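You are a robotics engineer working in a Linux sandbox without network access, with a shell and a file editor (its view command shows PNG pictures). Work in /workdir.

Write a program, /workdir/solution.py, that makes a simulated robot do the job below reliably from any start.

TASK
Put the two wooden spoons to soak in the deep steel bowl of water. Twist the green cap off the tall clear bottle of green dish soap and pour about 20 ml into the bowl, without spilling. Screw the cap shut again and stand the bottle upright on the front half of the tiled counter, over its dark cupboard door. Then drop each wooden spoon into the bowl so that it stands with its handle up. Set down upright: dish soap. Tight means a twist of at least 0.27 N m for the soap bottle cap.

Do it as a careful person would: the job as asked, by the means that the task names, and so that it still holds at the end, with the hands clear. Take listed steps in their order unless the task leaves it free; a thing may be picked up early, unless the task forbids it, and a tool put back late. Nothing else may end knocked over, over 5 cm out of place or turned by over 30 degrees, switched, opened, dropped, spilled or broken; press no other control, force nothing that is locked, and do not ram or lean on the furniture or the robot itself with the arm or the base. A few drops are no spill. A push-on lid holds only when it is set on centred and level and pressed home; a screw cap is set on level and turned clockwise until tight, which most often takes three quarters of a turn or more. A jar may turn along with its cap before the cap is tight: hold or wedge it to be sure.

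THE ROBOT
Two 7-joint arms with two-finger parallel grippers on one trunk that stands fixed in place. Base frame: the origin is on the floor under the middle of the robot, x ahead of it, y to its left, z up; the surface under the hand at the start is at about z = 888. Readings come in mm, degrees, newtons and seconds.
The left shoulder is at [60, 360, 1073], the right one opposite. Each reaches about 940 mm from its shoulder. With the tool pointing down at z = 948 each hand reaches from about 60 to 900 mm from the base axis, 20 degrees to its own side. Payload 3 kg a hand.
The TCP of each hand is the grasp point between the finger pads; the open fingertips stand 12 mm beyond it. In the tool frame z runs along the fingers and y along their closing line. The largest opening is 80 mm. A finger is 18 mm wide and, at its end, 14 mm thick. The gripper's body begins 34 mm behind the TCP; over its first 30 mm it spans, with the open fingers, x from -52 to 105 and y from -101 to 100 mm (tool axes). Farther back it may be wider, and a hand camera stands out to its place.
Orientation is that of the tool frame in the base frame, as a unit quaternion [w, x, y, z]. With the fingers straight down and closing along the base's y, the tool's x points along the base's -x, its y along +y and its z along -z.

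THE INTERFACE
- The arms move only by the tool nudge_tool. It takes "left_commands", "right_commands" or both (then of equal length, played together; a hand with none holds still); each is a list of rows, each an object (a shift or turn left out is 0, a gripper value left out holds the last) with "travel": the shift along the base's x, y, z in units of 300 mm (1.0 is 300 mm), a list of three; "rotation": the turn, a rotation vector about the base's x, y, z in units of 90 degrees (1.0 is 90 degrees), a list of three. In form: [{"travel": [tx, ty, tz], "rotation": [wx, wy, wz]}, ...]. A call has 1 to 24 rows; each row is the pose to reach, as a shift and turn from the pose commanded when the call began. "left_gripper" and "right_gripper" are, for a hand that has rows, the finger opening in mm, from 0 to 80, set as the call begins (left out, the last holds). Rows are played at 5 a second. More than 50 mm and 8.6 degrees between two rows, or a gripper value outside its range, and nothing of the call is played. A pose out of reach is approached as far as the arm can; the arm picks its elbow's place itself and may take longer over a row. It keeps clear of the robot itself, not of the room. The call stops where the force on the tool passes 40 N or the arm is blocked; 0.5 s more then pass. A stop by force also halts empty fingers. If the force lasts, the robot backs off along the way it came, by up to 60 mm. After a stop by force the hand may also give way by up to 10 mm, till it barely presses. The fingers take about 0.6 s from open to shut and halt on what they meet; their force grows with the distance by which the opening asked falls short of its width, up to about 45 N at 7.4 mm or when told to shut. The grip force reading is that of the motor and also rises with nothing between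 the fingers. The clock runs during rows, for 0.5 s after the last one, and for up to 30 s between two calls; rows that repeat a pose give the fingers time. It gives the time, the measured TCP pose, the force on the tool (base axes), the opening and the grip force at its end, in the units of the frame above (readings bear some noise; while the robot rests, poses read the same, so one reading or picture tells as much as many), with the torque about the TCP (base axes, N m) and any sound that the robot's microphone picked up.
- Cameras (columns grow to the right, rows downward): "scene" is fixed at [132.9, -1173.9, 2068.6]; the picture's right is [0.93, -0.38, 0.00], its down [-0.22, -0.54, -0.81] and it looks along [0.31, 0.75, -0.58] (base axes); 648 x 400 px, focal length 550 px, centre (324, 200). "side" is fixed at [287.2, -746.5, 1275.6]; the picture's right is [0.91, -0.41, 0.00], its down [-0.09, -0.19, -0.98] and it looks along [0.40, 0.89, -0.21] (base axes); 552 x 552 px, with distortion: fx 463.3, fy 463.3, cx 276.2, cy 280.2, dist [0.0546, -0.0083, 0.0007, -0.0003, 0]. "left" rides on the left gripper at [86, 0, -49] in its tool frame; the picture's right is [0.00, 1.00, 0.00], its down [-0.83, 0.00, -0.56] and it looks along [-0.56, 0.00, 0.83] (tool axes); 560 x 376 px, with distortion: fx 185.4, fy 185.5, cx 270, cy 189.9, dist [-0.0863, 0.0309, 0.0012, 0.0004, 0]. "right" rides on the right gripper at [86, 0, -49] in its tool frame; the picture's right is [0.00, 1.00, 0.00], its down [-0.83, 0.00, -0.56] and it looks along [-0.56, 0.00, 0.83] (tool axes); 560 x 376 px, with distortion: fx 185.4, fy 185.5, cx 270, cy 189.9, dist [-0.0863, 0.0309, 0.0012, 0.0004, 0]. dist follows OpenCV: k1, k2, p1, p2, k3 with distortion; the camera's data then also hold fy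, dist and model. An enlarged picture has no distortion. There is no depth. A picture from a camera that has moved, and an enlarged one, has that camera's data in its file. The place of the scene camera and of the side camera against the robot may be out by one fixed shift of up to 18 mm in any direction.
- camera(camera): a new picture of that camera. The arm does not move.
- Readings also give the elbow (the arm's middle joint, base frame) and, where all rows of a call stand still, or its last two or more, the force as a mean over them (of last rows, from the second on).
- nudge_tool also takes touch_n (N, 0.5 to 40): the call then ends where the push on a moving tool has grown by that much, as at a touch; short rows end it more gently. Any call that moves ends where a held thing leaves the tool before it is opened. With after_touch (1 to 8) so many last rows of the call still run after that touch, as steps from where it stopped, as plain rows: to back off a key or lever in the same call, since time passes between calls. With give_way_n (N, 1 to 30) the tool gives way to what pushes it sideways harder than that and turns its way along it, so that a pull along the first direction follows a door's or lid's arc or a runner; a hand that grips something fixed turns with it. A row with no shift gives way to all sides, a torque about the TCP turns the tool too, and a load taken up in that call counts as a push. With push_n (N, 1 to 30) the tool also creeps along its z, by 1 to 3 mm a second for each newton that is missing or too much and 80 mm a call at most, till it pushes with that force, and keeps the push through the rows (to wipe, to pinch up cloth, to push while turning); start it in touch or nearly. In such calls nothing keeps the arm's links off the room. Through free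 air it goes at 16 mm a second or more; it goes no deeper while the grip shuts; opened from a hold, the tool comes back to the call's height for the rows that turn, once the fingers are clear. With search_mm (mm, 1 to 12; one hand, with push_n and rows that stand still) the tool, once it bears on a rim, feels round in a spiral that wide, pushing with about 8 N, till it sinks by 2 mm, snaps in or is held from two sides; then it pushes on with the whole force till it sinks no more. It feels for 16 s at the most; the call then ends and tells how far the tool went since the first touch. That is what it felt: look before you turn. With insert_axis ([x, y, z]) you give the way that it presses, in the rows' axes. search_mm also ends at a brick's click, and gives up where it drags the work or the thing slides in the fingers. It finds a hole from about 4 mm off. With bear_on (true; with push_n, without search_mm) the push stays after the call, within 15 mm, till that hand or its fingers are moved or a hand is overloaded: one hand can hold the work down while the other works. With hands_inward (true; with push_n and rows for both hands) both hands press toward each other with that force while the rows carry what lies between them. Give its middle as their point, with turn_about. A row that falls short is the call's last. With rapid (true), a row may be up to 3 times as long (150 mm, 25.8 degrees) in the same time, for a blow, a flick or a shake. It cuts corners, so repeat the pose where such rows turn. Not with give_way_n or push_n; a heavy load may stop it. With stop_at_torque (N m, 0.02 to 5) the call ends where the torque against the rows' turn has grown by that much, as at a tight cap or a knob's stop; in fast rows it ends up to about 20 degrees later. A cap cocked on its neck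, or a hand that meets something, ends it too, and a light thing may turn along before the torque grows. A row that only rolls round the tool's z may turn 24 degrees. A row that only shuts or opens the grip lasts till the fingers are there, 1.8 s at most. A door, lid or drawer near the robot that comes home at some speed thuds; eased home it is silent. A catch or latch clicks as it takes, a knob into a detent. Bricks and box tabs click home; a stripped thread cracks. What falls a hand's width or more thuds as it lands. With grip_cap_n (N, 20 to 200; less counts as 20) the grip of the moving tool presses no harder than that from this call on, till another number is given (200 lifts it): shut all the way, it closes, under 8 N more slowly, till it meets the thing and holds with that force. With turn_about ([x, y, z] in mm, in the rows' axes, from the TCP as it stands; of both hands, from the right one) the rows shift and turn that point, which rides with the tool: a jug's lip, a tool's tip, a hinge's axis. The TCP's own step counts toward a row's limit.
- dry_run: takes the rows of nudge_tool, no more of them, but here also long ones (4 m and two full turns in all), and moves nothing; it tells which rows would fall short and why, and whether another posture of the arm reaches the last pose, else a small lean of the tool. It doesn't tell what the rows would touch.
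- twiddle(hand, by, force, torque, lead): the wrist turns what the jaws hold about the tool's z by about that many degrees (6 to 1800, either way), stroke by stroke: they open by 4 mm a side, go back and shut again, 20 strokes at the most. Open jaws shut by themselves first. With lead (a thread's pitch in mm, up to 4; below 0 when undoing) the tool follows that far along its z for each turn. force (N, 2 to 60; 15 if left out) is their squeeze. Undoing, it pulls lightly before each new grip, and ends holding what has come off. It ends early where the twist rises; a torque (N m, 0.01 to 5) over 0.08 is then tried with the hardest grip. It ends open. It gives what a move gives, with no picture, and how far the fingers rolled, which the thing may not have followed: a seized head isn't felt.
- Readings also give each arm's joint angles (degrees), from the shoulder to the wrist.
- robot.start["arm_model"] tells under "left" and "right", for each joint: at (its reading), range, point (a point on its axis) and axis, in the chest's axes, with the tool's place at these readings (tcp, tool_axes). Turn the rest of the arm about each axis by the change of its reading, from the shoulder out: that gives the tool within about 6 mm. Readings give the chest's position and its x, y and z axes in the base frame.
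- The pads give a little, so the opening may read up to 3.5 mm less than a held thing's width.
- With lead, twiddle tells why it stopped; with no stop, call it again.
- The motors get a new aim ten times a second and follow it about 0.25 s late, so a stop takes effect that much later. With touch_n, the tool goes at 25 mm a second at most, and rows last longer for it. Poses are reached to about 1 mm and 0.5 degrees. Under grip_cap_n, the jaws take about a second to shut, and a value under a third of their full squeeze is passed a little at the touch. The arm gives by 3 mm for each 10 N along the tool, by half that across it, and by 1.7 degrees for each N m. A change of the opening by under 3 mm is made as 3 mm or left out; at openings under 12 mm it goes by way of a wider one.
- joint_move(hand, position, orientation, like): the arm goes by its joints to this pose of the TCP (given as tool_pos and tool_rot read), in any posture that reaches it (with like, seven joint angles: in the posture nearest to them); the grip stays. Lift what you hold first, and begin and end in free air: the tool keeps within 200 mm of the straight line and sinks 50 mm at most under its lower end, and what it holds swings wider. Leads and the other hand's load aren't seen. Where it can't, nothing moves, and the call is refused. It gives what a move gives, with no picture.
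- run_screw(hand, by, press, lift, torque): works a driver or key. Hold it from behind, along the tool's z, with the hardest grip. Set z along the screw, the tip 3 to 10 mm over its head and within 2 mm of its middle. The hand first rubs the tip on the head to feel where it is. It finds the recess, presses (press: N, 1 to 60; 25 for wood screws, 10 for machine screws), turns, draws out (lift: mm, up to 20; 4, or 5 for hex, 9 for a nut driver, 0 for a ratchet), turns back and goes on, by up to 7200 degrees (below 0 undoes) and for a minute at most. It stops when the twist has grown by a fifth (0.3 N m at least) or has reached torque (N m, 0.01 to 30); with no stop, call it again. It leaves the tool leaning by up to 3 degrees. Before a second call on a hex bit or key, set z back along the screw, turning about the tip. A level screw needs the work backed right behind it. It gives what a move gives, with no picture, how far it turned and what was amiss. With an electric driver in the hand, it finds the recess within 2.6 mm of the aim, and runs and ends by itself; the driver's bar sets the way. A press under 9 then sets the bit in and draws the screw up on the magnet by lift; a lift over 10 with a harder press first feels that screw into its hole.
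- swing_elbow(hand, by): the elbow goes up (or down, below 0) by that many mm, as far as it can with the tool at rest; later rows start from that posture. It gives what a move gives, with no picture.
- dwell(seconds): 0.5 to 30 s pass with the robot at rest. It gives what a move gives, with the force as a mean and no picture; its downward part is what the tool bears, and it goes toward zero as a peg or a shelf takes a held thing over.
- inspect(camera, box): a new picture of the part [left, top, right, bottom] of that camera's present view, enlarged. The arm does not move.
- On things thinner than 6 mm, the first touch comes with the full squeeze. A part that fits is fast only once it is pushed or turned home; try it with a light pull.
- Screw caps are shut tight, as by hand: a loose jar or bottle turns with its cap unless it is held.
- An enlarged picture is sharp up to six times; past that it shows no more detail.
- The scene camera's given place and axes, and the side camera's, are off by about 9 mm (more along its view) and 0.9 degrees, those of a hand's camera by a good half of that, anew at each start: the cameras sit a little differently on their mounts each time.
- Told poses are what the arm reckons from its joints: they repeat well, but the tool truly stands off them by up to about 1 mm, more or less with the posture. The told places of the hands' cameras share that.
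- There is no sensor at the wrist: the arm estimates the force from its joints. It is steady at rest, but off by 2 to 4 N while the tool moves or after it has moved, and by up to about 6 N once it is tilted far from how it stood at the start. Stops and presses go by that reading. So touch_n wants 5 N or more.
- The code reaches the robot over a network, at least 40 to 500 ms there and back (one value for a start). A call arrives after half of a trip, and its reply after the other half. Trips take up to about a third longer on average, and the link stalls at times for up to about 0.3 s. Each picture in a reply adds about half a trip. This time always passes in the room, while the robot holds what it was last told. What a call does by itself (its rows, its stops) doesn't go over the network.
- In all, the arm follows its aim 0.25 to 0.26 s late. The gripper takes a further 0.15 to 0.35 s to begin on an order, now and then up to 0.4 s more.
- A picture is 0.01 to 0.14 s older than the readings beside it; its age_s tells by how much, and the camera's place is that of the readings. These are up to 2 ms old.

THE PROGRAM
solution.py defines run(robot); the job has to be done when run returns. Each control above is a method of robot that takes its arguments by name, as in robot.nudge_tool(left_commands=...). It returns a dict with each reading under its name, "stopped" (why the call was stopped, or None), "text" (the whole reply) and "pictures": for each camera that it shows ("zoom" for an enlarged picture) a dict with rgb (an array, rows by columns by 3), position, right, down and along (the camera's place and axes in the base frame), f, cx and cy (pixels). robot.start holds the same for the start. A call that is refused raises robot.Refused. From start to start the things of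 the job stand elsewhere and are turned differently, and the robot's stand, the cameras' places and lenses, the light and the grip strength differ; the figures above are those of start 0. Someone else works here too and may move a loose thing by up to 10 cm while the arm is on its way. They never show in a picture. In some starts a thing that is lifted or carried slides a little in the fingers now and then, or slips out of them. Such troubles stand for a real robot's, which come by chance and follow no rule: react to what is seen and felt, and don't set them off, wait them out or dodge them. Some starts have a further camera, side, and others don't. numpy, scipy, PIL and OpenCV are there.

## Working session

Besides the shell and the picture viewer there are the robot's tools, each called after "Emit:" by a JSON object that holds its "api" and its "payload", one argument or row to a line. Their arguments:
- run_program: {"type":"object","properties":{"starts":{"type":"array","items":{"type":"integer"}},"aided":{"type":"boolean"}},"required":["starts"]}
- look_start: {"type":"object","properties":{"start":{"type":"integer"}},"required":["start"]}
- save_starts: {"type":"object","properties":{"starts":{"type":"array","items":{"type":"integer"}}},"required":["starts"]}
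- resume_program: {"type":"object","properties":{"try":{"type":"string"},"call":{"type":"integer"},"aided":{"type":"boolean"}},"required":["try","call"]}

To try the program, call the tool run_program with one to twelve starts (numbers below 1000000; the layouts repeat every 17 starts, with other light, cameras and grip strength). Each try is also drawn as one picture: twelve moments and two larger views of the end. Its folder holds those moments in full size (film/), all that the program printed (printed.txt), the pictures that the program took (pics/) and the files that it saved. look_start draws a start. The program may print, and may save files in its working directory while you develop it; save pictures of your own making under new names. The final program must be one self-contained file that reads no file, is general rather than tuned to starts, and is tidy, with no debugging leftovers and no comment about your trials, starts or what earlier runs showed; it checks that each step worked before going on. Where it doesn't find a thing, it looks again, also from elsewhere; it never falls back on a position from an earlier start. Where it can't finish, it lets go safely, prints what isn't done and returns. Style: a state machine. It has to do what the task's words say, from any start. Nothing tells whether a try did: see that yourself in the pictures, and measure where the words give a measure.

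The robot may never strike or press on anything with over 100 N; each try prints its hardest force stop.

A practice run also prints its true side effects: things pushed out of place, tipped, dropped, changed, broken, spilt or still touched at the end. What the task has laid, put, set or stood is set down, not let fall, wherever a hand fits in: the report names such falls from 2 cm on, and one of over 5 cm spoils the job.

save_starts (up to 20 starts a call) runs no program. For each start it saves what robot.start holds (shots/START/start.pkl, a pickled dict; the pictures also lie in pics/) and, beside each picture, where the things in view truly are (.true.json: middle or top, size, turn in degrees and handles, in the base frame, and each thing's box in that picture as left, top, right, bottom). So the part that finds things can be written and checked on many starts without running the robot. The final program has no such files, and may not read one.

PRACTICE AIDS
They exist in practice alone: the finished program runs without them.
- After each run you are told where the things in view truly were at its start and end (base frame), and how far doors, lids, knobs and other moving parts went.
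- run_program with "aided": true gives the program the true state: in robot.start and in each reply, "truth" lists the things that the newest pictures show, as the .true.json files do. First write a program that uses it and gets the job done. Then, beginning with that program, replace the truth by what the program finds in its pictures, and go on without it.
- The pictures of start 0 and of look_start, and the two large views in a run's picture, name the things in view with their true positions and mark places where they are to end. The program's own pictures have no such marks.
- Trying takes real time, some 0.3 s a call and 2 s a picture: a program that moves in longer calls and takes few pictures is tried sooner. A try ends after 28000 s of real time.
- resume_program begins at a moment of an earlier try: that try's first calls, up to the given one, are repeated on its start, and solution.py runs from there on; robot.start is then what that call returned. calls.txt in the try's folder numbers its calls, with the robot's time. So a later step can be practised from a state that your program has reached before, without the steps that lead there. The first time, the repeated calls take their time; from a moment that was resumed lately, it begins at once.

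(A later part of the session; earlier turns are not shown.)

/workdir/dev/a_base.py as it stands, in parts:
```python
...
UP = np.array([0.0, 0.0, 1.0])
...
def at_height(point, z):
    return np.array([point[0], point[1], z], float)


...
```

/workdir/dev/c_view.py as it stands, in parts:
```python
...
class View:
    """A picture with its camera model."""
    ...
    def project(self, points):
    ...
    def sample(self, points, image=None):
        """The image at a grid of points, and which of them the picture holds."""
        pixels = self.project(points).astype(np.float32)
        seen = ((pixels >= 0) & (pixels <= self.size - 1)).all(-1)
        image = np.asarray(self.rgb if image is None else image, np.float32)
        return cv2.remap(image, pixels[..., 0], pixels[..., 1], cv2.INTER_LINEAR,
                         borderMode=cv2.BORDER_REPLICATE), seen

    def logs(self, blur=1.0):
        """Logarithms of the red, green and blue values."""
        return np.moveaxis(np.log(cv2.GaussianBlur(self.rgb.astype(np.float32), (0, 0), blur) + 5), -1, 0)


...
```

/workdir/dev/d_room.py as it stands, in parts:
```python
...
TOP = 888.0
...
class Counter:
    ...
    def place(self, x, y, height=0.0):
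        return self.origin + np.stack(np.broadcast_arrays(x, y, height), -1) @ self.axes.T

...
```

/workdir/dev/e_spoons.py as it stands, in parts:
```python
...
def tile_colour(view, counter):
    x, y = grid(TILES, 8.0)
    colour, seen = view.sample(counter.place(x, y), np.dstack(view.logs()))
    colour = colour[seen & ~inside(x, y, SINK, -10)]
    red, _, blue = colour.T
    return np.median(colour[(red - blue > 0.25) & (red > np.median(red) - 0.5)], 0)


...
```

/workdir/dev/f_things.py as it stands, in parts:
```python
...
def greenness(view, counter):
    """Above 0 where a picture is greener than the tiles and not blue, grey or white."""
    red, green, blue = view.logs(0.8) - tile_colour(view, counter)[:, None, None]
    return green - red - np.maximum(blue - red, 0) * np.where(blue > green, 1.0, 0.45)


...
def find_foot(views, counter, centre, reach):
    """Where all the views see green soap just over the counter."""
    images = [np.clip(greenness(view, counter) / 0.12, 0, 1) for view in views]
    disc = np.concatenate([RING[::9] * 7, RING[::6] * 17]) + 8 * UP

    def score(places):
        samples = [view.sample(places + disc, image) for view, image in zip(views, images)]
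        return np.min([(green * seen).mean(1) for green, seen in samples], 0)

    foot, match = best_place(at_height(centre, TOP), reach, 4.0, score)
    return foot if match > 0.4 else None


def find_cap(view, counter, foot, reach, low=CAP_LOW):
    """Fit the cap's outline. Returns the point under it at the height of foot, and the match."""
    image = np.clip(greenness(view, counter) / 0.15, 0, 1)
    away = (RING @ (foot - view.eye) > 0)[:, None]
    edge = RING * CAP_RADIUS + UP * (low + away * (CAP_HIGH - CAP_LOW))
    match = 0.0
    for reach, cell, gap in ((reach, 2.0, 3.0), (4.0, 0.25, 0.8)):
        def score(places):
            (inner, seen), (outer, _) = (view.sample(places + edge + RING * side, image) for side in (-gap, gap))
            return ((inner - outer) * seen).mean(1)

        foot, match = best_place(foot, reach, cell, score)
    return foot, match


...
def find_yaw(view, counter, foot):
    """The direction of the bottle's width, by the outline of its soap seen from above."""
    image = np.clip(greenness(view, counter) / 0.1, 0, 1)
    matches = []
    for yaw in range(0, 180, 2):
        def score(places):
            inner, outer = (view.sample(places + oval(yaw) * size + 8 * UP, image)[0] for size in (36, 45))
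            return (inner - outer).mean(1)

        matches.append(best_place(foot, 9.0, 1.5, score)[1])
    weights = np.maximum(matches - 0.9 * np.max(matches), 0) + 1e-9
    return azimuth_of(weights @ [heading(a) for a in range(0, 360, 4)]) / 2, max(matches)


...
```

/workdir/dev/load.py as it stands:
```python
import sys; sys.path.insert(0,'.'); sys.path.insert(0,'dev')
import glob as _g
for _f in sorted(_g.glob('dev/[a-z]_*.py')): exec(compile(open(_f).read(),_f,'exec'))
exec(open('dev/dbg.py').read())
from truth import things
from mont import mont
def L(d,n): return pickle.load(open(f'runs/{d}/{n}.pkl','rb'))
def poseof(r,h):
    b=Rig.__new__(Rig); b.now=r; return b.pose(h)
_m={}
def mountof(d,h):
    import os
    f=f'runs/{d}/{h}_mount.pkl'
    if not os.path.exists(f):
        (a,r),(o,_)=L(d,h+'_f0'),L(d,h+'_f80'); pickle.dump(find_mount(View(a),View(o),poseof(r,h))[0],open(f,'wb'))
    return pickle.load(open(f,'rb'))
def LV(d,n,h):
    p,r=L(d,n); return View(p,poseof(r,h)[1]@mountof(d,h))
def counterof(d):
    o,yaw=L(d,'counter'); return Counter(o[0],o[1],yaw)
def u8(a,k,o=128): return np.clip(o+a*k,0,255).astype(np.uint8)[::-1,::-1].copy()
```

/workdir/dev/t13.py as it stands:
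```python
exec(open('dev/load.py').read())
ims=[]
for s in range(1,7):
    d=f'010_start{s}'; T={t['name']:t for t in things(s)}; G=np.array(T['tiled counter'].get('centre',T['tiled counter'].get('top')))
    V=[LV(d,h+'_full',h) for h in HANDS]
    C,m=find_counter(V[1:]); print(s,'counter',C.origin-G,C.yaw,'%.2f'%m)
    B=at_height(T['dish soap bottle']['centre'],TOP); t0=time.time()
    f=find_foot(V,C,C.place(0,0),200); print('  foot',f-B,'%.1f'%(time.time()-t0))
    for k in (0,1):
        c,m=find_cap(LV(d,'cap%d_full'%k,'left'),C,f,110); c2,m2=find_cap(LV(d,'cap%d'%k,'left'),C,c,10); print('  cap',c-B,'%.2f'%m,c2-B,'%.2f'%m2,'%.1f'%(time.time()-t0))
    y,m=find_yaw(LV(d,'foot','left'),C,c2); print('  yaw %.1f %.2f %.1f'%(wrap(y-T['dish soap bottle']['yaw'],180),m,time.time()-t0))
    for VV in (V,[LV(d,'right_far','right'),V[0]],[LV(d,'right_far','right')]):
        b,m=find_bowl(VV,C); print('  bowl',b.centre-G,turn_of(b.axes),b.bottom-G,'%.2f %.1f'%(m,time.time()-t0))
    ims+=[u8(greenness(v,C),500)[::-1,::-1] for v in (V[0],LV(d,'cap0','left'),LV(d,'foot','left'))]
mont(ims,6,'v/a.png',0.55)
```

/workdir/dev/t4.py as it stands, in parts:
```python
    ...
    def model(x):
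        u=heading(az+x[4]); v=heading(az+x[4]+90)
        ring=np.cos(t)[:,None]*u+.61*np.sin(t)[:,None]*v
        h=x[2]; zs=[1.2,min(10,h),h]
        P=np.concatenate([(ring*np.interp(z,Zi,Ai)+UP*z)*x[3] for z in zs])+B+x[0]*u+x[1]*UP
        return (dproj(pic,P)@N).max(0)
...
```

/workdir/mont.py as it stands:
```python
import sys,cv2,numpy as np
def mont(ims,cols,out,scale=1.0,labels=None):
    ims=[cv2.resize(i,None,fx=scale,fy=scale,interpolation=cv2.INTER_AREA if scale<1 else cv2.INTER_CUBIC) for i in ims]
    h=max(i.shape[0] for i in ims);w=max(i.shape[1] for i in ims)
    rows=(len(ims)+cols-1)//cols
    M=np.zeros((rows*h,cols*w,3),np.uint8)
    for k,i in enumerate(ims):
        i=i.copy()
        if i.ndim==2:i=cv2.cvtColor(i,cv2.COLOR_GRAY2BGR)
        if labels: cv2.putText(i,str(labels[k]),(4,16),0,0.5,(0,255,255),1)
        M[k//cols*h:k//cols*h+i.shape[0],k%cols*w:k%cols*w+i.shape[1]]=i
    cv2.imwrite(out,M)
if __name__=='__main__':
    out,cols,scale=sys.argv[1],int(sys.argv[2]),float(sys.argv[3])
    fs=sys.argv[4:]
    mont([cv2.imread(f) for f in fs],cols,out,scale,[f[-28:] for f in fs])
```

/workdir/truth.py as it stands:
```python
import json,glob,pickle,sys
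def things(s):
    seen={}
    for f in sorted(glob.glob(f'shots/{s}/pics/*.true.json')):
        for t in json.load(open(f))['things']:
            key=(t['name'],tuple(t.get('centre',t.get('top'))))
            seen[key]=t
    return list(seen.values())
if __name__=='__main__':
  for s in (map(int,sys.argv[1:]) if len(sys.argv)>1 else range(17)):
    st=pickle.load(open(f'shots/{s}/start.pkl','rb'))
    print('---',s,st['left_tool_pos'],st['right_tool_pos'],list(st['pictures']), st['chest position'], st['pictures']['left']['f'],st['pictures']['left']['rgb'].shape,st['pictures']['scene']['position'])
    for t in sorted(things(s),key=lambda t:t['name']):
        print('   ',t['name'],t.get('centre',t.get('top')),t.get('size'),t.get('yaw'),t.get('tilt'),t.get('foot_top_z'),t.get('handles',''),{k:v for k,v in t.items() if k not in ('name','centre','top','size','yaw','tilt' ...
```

View /workdir/v/a.png

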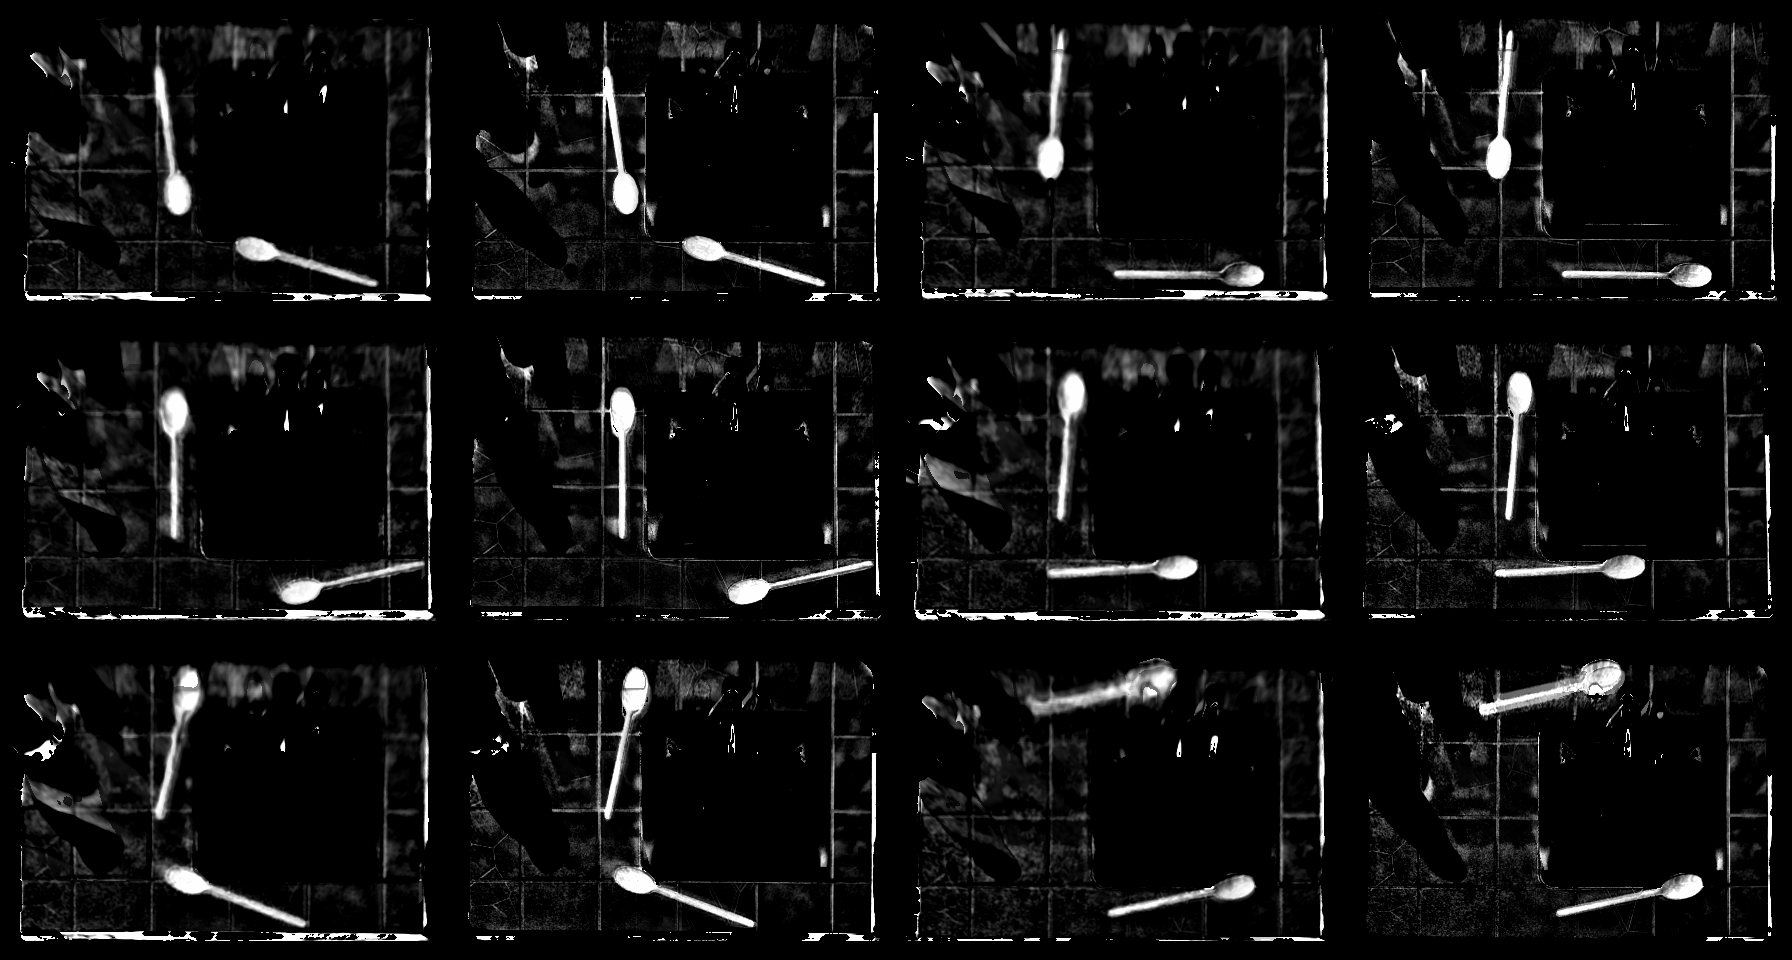

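```bash
cd /workdir; cat > dev/t14.py <<'E'
exec(open('dev/load.py').read())
for s in (1,2,4,6):
    d=f'010_start{s}'; T={t['name']:t for t in things(s)}; B=at_height(T['dish soap bottle']['centre'],TOP); C=counterof(d)
    for n,h,P,nm in (('right_full','right',B+8*UP,'foot'),('left_full','left',B+8*UP+[0,-14,0],'foot'),('foot','left',B+8*UP,'foot'),('cap0','left',B+267*UP+[0,-10,0],'cap'),('left_full','left',B+150*UP,'body'),('left_full','left',C.place(-25,-300),'steel'),('left_full','left',C.place(415,-150,60),'wall'),('left_full','left',C.place(415,-150,130),'wall')):
        v=LV(d,n,h); tc=tile_colour(v,C); c=v.sample(P[None,None],np.dstack(v.logs()))[0][0,0]; r,g,b=c-tc
        print(s,n,nm,'tile g-r %.2f b-r %.2f | r %.2f g-r %.2f b-r %.2f'%(tc[1]-tc[0],tc[2]-tc[0],r,g-r,b-r))
E
python3 dev/t14.py
```

```text
1 right_full foot tile g-r -0.22 b-r -0.51 | r -0.71 g-r 0.41 b-r 0.15
1 left_full foot tile g-r -0.22 b-r -0.53 | r -0.04 g-r 0.18 b-r 0.31
1 foot foot tile g-r -0.24 b-r -0.56 | r -0.23 g-r 0.15 b-r 0.11
1 cap0 cap tile g-r -0.21 b-r -0.54 | r -0.32 g-r 0.19 b-r 0.11
1 left_full body tile g-r -0.22 b-r -0.53 | r 0.04 g-r 0.07 b-r 0.18
1 left_full steel tile g-r -0.22 b-r -0.53 | r -0.35 g-r 0.08 b-r 0.20
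1 left_full wall tile g-r -0.22 b-r -0.53 | r 0.17 g-r 0.16 b-r 0.35
1 left_full wall tile g-r -0.22 b-r -0.53 | r 0.16 g-r 0.15 b-r 0.35
2 right_full foot tile g-r -0.21 b-r -0.50 | r -0.64 g-r 0.36 b-r 0.10
2 left_full foot tile g-r -0.19 b-r -0.49 | r -0.18 g-r 0.18 b-r 0.20
2 foot foot tile g-r -0.20 b-r -0.48 | r -0.18 g-r 0.11 b-r 0.06
2 cap0 cap tile g-r -0.21 b-r -0.51 | r -0.26 g-r 0.20 b-r 0.14
2 left_full body tile g-r -0.19 b-r -0.49 | r -0.00 g-r 0.10 b-r 0.25
2 left_full steel tile g-r -0.19 b-r -0.49 | r -0.37 g-r 0.08 b-r 0.21
2 left_full wall tile g-r -0.19 b-r -0.49 | r 0.16 g-r 0.15 b-r 0.36
2 left_full wall tile g-r -0.19 b-r -0.49 | r 0.16 g-r 0.15 b-r 0.35
4 right_full foot tile g-r -0.21 b-r -0.49 | r -0.63 g-r 0.34 b-r 0.04
4 left_full foot tile g-r -0.20 b-r -0.48 | r -0.27 g-r 0.19 b-r 0.17
4 foot foot tile g-r -0.22 b-r -0.50 | r -0.21 g-r 0.11 b-r 0.04
4 cap0 cap tile g-r -0.18 b-r -0.51 | r -0.22 g-r 0.18 b-r 0.09
4 left_full body tile g-r -0.20 b-r -0.48 | r -0.00 g-r 0.04 b-r 0.14
4 left_full steel tile g-r -0.20 b-r -0.48 | r -0.40 g-r 0.10 b-r 0.21
4 left_full wall tile g-r -0.20 b-r -0.48 | r 0.18 g-r 0.15 b-r 0.34
4 left_full wall tile g-r -0.20 b-r -0.48 | r 0.20 g-r 0.15 b-r 0.35
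6 right_full foot tile g-r -0.21 b-r -0.50 | r -0.66 g-r 0.37 b-r 0.10
6 left_full foot tile g-r -0.16 b-r -0.42 | r -0.31 g-r 0.23 b-r 0.29
6 foot foot tile g-r -0.17 b-r -0.45 | r -0.14 g-r 0.12 b-r 0.14
6 cap0 cap tile g-r -0.12 b-r -0.40 | r -0.27 g-r 0.17 b-r 0.08
6 left_full body tile g-r -0.16 b-r -0.42 | r -0.07 g-r 0.06 b-r 0.16
6 left_full steel tile g-r -0.16 b-r -0.42 | r -0.88 g-r 0.08 b-r 0.19
6 left_full wall tile g-r -0.16 b-r -0.42 | r 0.14 g-r 0.16 b-r 0.35
6 left_full wall tile g-r -0.16 b-r -0.42 | r 0.14 g-r 0.17 b-r 0.36
```

```bash
cd /workdir; python3 - <<'E'
s=open('dev/f_things.py').read()
s=s.replace("return green - red - np.maximum(blue - red, 0) * np.where(blue > green, 1.0, 0.45)","return green - red - 0.43 * (blue - red) - np.maximum(blue - red - 0.45, 0)")
s=s.replace("np.clip(greenness(view, counter) / 0.12, 0, 1) for view in views","np.clip(greenness(view, counter) / 0.1, -1, 1.5) for view in views")
s=s.replace("return np.min([(green * seen).mean(1) for green, seen in samples], 0)","return np.prod([np.maximum((green * seen).mean(1), 0) for green, seen in samples], 0) ** (1 / len(views))")
s=s.replace("np.clip(greenness(view, counter) / 0.15, 0, 1)","np.clip(greenness(view, counter) / 0.12, 0, 1)")
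s=s.replace("np.clip(greenness(view, counter) / 0.1, 0, 1)","np.clip(greenness(view, counter) / 0.07, 0, 1)")
open('dev/f_things.py','w').write(s)
E
python3 dev/t13.py
```

```text
1 counter [-2.  2.  0.] 0.0 0.86
  foot [-15. -15.   0.] 0.1
  cap [-0.25 -1.5   0.  ] 0.48 [ 0.  -1.5  0. ] 0.86 0.6
  cap [-2.25 -0.25  0.  ] 0.42 [-2.   -0.75  0.  ] 0.88 1.0
  yaw 0.5 0.91 1.3
  bowl [ 103.18 -381.14   24.43] [ 8.3  -1.26  0.  ] [ 106.31 -360.49 -117.04] 0.26 2.5
  bowl [ 103.11 -379.02   24.53] [8.29 0.3  0.  ] [ 102.38 -358.4  -116.97] 0.49 3.7
  bowl [ 106.84 -378.31   18.42] [ 8.28 -1.53  0.  ] [ 110.65 -357.72 -123.04] 0.76 4.3
2 counter [0. 6. 0.] 0.0 0.87
  foot [-2.  4.  0.] 0.1
  cap [-1.  -0.5  0. ] 0.52 [-0.75  0.    0.  ] 0.98 0.5
  cap [-0.25  1.75  0.  ] 0.40 [0.25 1.5  0.  ] 0.83 0.9
  yaw -0.3 0.84 1.2
  bowl [ 105.5  -379.1    18.44] [ 8.58 -1.01  0.  ] [ 108.02 -357.76 -122.93] 0.36 2.3
  bowl [ 105.21 -378.23   19.72] [ 8.75 -1.08  0.  ] [ 107.89 -356.48 -121.59] 0.52 3.5
  bowl [ 106.38 -377.79   18.09] [ 8.56 -1.5   0.  ] [ 110.12 -356.52 -123.27] 0.74 4.2
3 counter [-4.  2.  0.] 0.0 0.89
  foot [3. 5. 0.] 0.1
  cap [-0.5 -0.5  0. ] 0.51 [-0.25  0.    0.  ] 0.96 0.5
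  cap [-0.75  1.    0.  ] 0.36 [-0.25  0.75  0.  ] 0.86 0.9
  yaw -2.4 0.90 1.2
  bowl [ 105.95 -381.2    16.91] [ 8.36 -1.4   0.  ] [ 109.44 -360.42 -124.53] 0.37 2.5
  bowl [ 105.64 -380.08   18.24] [ 8.46 -1.26  0.  ] [ 108.79 -359.05 -123.17] 0.49 3.6
  bowl [ 105.76 -379.69   17.5 ] [ 7.9  -1.54  0.  ] [ 109.59 -360.04 -124.09] 0.75 4.2
4 counter [-18.26  -1.01   0.  ] 2.0 0.88
  foot [ 9.74 -4.01  0.  ] 0.1
  cap [-2.26 -0.76  0.  ] 0.45 [-1.76 -0.26  0.  ] 0.72 0.5
  cap [-0.76  1.99  0.  ] 0.37 [-0.01  1.24  0.  ] 0.78 0.8
  yaw -3.3 0.90 1.0
  bowl [ 100.44 -379.56   19.02] [ 8.51 -0.27  0.  ] [ 101.1 -358.4 -122.4] 0.26 2.0
  bowl [ 100.7  -378.86   20.11] [8.4  0.01 0.  ] [ 100.67 -357.96 -121.36] 0.47 3.1
  bowl [ 103.5  -378.1    16.38] [ 7.9  -0.94  0.  ] [ 105.84 -358.44 -125.25] 0.75 3.7
5 counter [0. 4. 0.] 0.0 0.86
  foot [6. 8. 0.] 0.1
  cap [-1.  0.  0.] 0.47 [-0.5  0.5  0. ] 0.81 0.6
  cap [-1.25  0.    0.  ] 0.34 [-0.5  -0.75  0.  ] 0.81 1.0
  yaw -3.2 0.92 1.3
  bowl [ 108.72 -380.05   18.73] [ 8.04 -1.77  0.  ] [ 113.13 -360.05 -122.8 ] 0.32 2.8
  bowl [ 108.61 -379.16   20.38] [ 8.22 -1.9   0.  ] [ 113.33 -358.73 -121.07] 0.56 4.2
  bowl [ 109.08 -379.08   20.07] [ 8.44 -1.8   0.  ] [ 113.55 -358.1  -121.31] 0.79 5.0
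6 counter [6. 6. 0.] 0.0 0.89
  foot [-2. -6.  0.] 0.1
  cap [-0.5  -0.75  0.  ] 0.47 [-0.5 -0.5  0. ] 0.81 0.6
  cap [ 0.   -0.75  0.  ] 0.33 [ 0.  -1.5  0. ] 0.80 1.0
  yaw 3.6 0.92 1.4
  bowl [ 104.56 -378.02   24.06] [8.87 2.41 0.  ] [  98.57 -355.98 -117.1 ] 0.31 2.8
  bowl [ 105.34 -377.79   26.43] [ 8.58 -0.11  0.  ] [ 105.61 -356.45 -114.97] 0.43 4.1
  bowl [ 109.21 -376.86   20.2 ] [ 8.28 -2.14  0.  ] [ 114.54 -356.26 -121.2 ] 0.74 4.6
```

View /workdir/v/a.png

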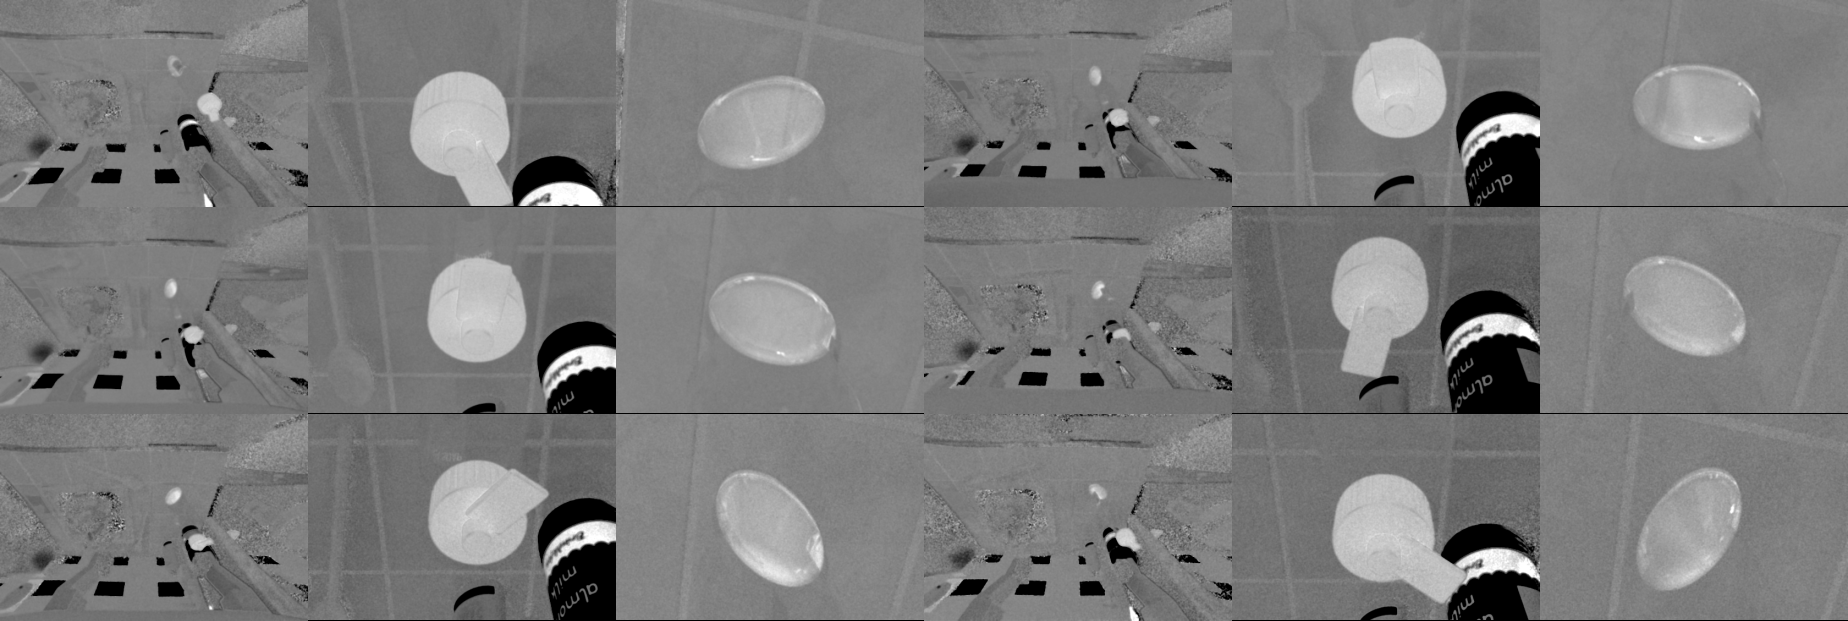

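```bash
cd /workdir; mkdir -p dev/old; cp dev/[a-z]_*.py dev/old/; mv dev/t[0-9]*.py dev/e[0-9]*.py dev/kin0.py dev/lib0.py dev/old/
cat > dev/a_base.py <<'E'
import cv2
import numpy as np
from scipy import ndimage, optimize
from scipy.spatial.transform import Rotation

# Lengths are in mm, angles in degrees, volumes in ml; places are in the base frame.
# A pose is [x, y, z, yaw, lean]: fingers down and the camera facing yaw, swung toward yaw by lean.
UP = np.array([0.0, 0.0, 1.0])
HANDS = ("left", "right")
CAMERA_AT = np.array([86.0, 0.0, -49.0])    # a hand camera's place in its tool frame


class Trouble(Exception):
    """A step did not work."""


# ---------------------------------------------------------------- geometry

def turn(vector):
    return Rotation.from_rotvec(np.radians(vector)).as_matrix()


def turn_of(matrix):
    return np.degrees(Rotation.from_matrix(matrix).as_rotvec())


def vector(*parts):
    return np.stack(np.broadcast_arrays(*parts), -1).astype(float)


def heading(azimuth):
    return vector(np.cos(np.radians(azimuth)), np.sin(np.radians(azimuth)), 0)


def azimuth_of(way):
    return np.degrees(np.arctan2(way[..., 1], way[..., 0]))


def wrap(angle, period=360.0):
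    return (angle + period / 2) % period - period / 2


def norm(way):
    return np.linalg.norm(way, axis=-1)


def at_height(point, z):
    return vector(point[..., 0], point[..., 1], z)


def pose_at(point, yaw=0.0, lean=0.0):
    return vector(*np.moveaxis(np.asarray(point), -1, 0), yaw, lean)


def moved(pose, shift):
    return pose_at(pose[..., :3] + shift, pose[..., 3], pose[..., 4])


def axes_of(pose):
    """The tool's x, y and z axes, as the columns of a matrix."""
    ahead, lean = heading(pose[..., 3]), np.radians(pose[..., 4:])
    return np.stack([-np.cos(lean) * ahead - np.sin(lean) * UP, np.cross(UP, ahead),
                     np.sin(lean) * ahead - np.cos(lean) * UP], -1)


def carrying(point, target, yaw, lean):
    """The pose that brings a point of the tool frame to the target."""
    pose = pose_at(target, yaw, lean)
    return moved(pose, -(axes_of(pose) @ np.asarray(point, float)[..., None])[..., 0])


def between(a, b, step, swing):
    """Poses along the straight way from pose a (left out) to pose b."""
    change = b - a
    count = np.max(np.maximum(norm(change[..., :3]) / step, norm(change[..., 3:]) / swing))
    return [a + change * share for share in np.linspace(0, 1, max(int(np.ceil(count)), 1) + 1)[1:]]


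def choices(*options):
    """Every combination of the options, as one flat array for each."""
    return [values.ravel() for values in np.meshgrid(*options, indexing="ij")]


def grid(rectangle, cell):
    return np.meshgrid(*(np.arange(low, high, cell) for low, high in rectangle), indexing="ij")


def corners(centre, reach):
    return centre + vector(*choices((-1, 1), (-1, 1), (-1, 1))) * reach
E
cat > dev/g_plan.py <<'E'


# ---------------------------------------------------------------- arm model and way finding

# Balls (x, y, z, radius) in the tool frame that cover fingers, gripper body, camera and wrist housing.
HAND_BALLS = np.array([(0, y, z, 28) for y in (-75, -38, 0, 38, 75) for z in (-61, -85)]
                      + [(0, -25, -16, 16), (0, 25, -16, 16), (*CAMERA_AT, 22), (50, 0, -72, 14),
                         (0, 0, -135, 50), (-62, 0, -125, 28), (0, 0, -195, 55), (0, 0, -230, 50)], float)
ARM_RADII = np.array([58, 52, 42, 45, 62, 66, 66, 65], float)

# Fixed things and the things that stand in the corner, in the counter's frame, as upright prisms:
# x from, x to, y from, y to, height from, height to, and the radius by which the outline is grown.
FURNITURE = np.array([
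    (-165, 500, -1500, 1500, -900, 0, 0),     # the counter and its neighbours
    (415, 900, -1500, 1500, 0, 1500, 0),      # the wall
    (115, 500, 180, 1500, 0, 1500, 0),        # the side panel
    (40, 500, 200, 1500, 400, 1500, 0),       # the shelf with the oven
    (-60, 500, 230, 1500, 0, 190, 0),         # things on the next counter
    (250, 500, -1500, -650, 0, 280, 0),       # the back of the next sink
    (185, 270, -362, -362, 0, 90, 15),        # the spout
    (249, 249, -414, -310, 0, 86, 28),        # the taps
    (180, 235, 118, 118, 0, 242, 45),         # the bottles in the corner
    (267, 322, 14, 14, 0, 186, 28),
    (332, 400, 78, 160, 0, 290, 32),
], float)


class Arm:
    """Kinematics of one arm for many postures at once."""

    def __init__(self, model, chest, chest_axes):
        self.zero, self.range = np.array(model["at"]), np.array(model["range"])
        self.pivots = chest + np.array([*model["point"], model["tcp"]]) @ chest_axes
        self.spins = np.array(model["axis"]) @ chest_axes
        self.spins /= norm(self.spins)[:, None]
        self.cross = np.cross(np.eye(3), self.spins[:, None])
        self.tool = Rotation.from_matrix((np.array(model["tool_axes"]) @ chest_axes).T).as_matrix()

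    def forward(self, joints):
        """The joints' points with the TCP last, the joints' axes, and the tool's axes."""
        angles = np.radians(joints - self.zero)[..., None, None]
        turns = np.eye(3) + np.sin(angles) * self.cross + (1 - np.cos(angles)) * (self.cross @ self.cross)
        points, spins, axes = [np.tile(self.pivots[0], (len(joints), 1))], [], np.eye(3)
        for i in range(7):
            axes = axes @ turns[:, i]
            spins.append(axes @ self.spins[i])
            points.append(points[-1] + axes @ (self.pivots[i + 1] - self.pivots[i]))
        return np.stack(points, 1), np.stack(spins, 1), axes @ self.tool

    def follow(self, joints, poses):
        """The nearest postures that reach the poses, and how far they miss them."""
        goal = axes_of(poses)
        for step in range(4):
            points, spins, axes = self.forward(joints)
            miss = np.c_[(poses[:, :3] - points[:, 7]) / 300, np.cross(axes, goal, axis=1).sum(2) / 2]
            if step == 3:
                return joints, norm(miss) * 300
            jacobian = np.concatenate([np.cross(spins, points[:, 7:] - points[:, :7]) / 300, spins], 2)
            square = jacobian.transpose(0, 2, 1) @ jacobian + 2e-3 * np.eye(6)
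            joints = joints + np.degrees(jacobian @ np.linalg.solve(square, miss[..., None]))[..., 0]

    def slack(self, joints):
        """How many degrees the posture keeps from the joints' limits and from a stretched elbow."""
        limits = np.minimum(joints - self.range[:, 0], self.range[:, 1] - joints).min(-1)
        return np.minimum(limits, joints[..., 3] - 30)

    def balls(self, joints, load=np.zeros((1, 0, 4))):
        """Centres and radii of balls that cover the arm, the hand and its load."""
        points, spins, axes = self.forward(joints)
        elbow, wrist, aside = points[:, 3], points[:, 4], spins[:, 5]
        forearm = wrist - elbow
        arm = np.stack([wrist, wrist - 75 * aside, elbow + 0.75 * forearm - 70 * aside,
                        elbow + 0.55 * forearm - 40 * aside, elbow + 0.35 * forearm,
                        elbow - 45 * spins[:, 3], elbow + 45 * spins[:, 3], (points[:, 1] + points[:, 2]) / 2], 1)
        held = np.concatenate([np.broadcast_to(part, (len(joints), *part.shape[-2:])) for part in (HAND_BALLS, load)], 1)
        centres = points[:, 7:] + held[..., :3] @ axes.transpose(0, 2, 1)
        return np.concatenate([arm, centres], 1), np.c_[np.tile(ARM_RADII, (len(joints), 1)), held[..., 3]]


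def prism_distance(points, prisms):
    """From each point to the nearest prism; below 0 inside one."""
    points, prisms = points.astype(np.float32)[..., None], prisms.astype(np.float32).T
    x, y, z = (np.maximum(prisms[2 * i] - points[..., i, :], points[..., i, :] - prisms[2 * i + 1]) for i in range(3))
    flat = np.hypot(np.maximum(x, 0), np.maximum(y, 0)) + np.minimum(np.maximum(x, y), 0) - prisms[6]
    return (np.hypot(np.maximum(flat, 0), np.maximum(z, 0)) + np.minimum(np.maximum(flat, z), 0)).min(-1)
E
cat > dev/t1.py <<'E'
exec(open('dev/load.py').read())
ims=[]
for s,c in ((0,'scene'),(0,'side'),(2,'scene'),(5,'scene')):
    st=pickle.load(open(f'shots/{s}/start.pkl','rb')); v=View(st['pictures'][c]); im=cv2.resize(v.rgb[:,:,::-1],None,fx=1.4,fy=1.4)
    for h in HANDS:
        a=Arm(st['arm_model'][h],np.array(st['chest position']),np.array(st['chest axes'])); q=np.array([st[h+'_joint angles']])
        C,R=a.balls(q); print(a.forward(q)[0][0,7],st[h+'_tool_pos'], a.spins.round(1)[5])
        for p,r in zip(C[0],R[0]):
            cv2.circle(im,tuple((v.project(p)*1.4).astype(int)),int(1.4*r*v.lens[0,0]/((p-v.eye)@v.axes[2])),(0,0,255),1)
    ims.append(im[:600])
mont(ims,2,'v/a.png')
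E
python3 dev/t1.py
```

```text
[ 432.86  219.06 1367.03] [432.9, 218.8, 1367.1] [0.3 1.  0. ]
[ 580.02 -204.05 1303.47] [580.0, -203.9, 1302.7] [-0.3  1.  -0. ]
[ 432.86  219.06 1367.03] [432.9, 218.8, 1367.1] [0.3 1.  0. ]
[ 580.02 -204.05 1303.47] [580.0, -203.9, 1302.7] [-0.3  1.  -0. ]
[ 495.62  188.18 1380.17] [495.8, 188.1, 1380.0] [ 0.4  0.9 -0. ]
[ 450.97 -179.1  1346.15] [450.7, -179.4, 1346.2] [-0.4  0.9  0. ]
[ 448.69  186.16 1311.92] [448.3, 185.6, 1311.3] [0.4 0.9 0. ]
[ 461.45 -151.24 1356.1 ] [461.4, -151.2, 1356.1] [-0.4  0.9  0. ]
```

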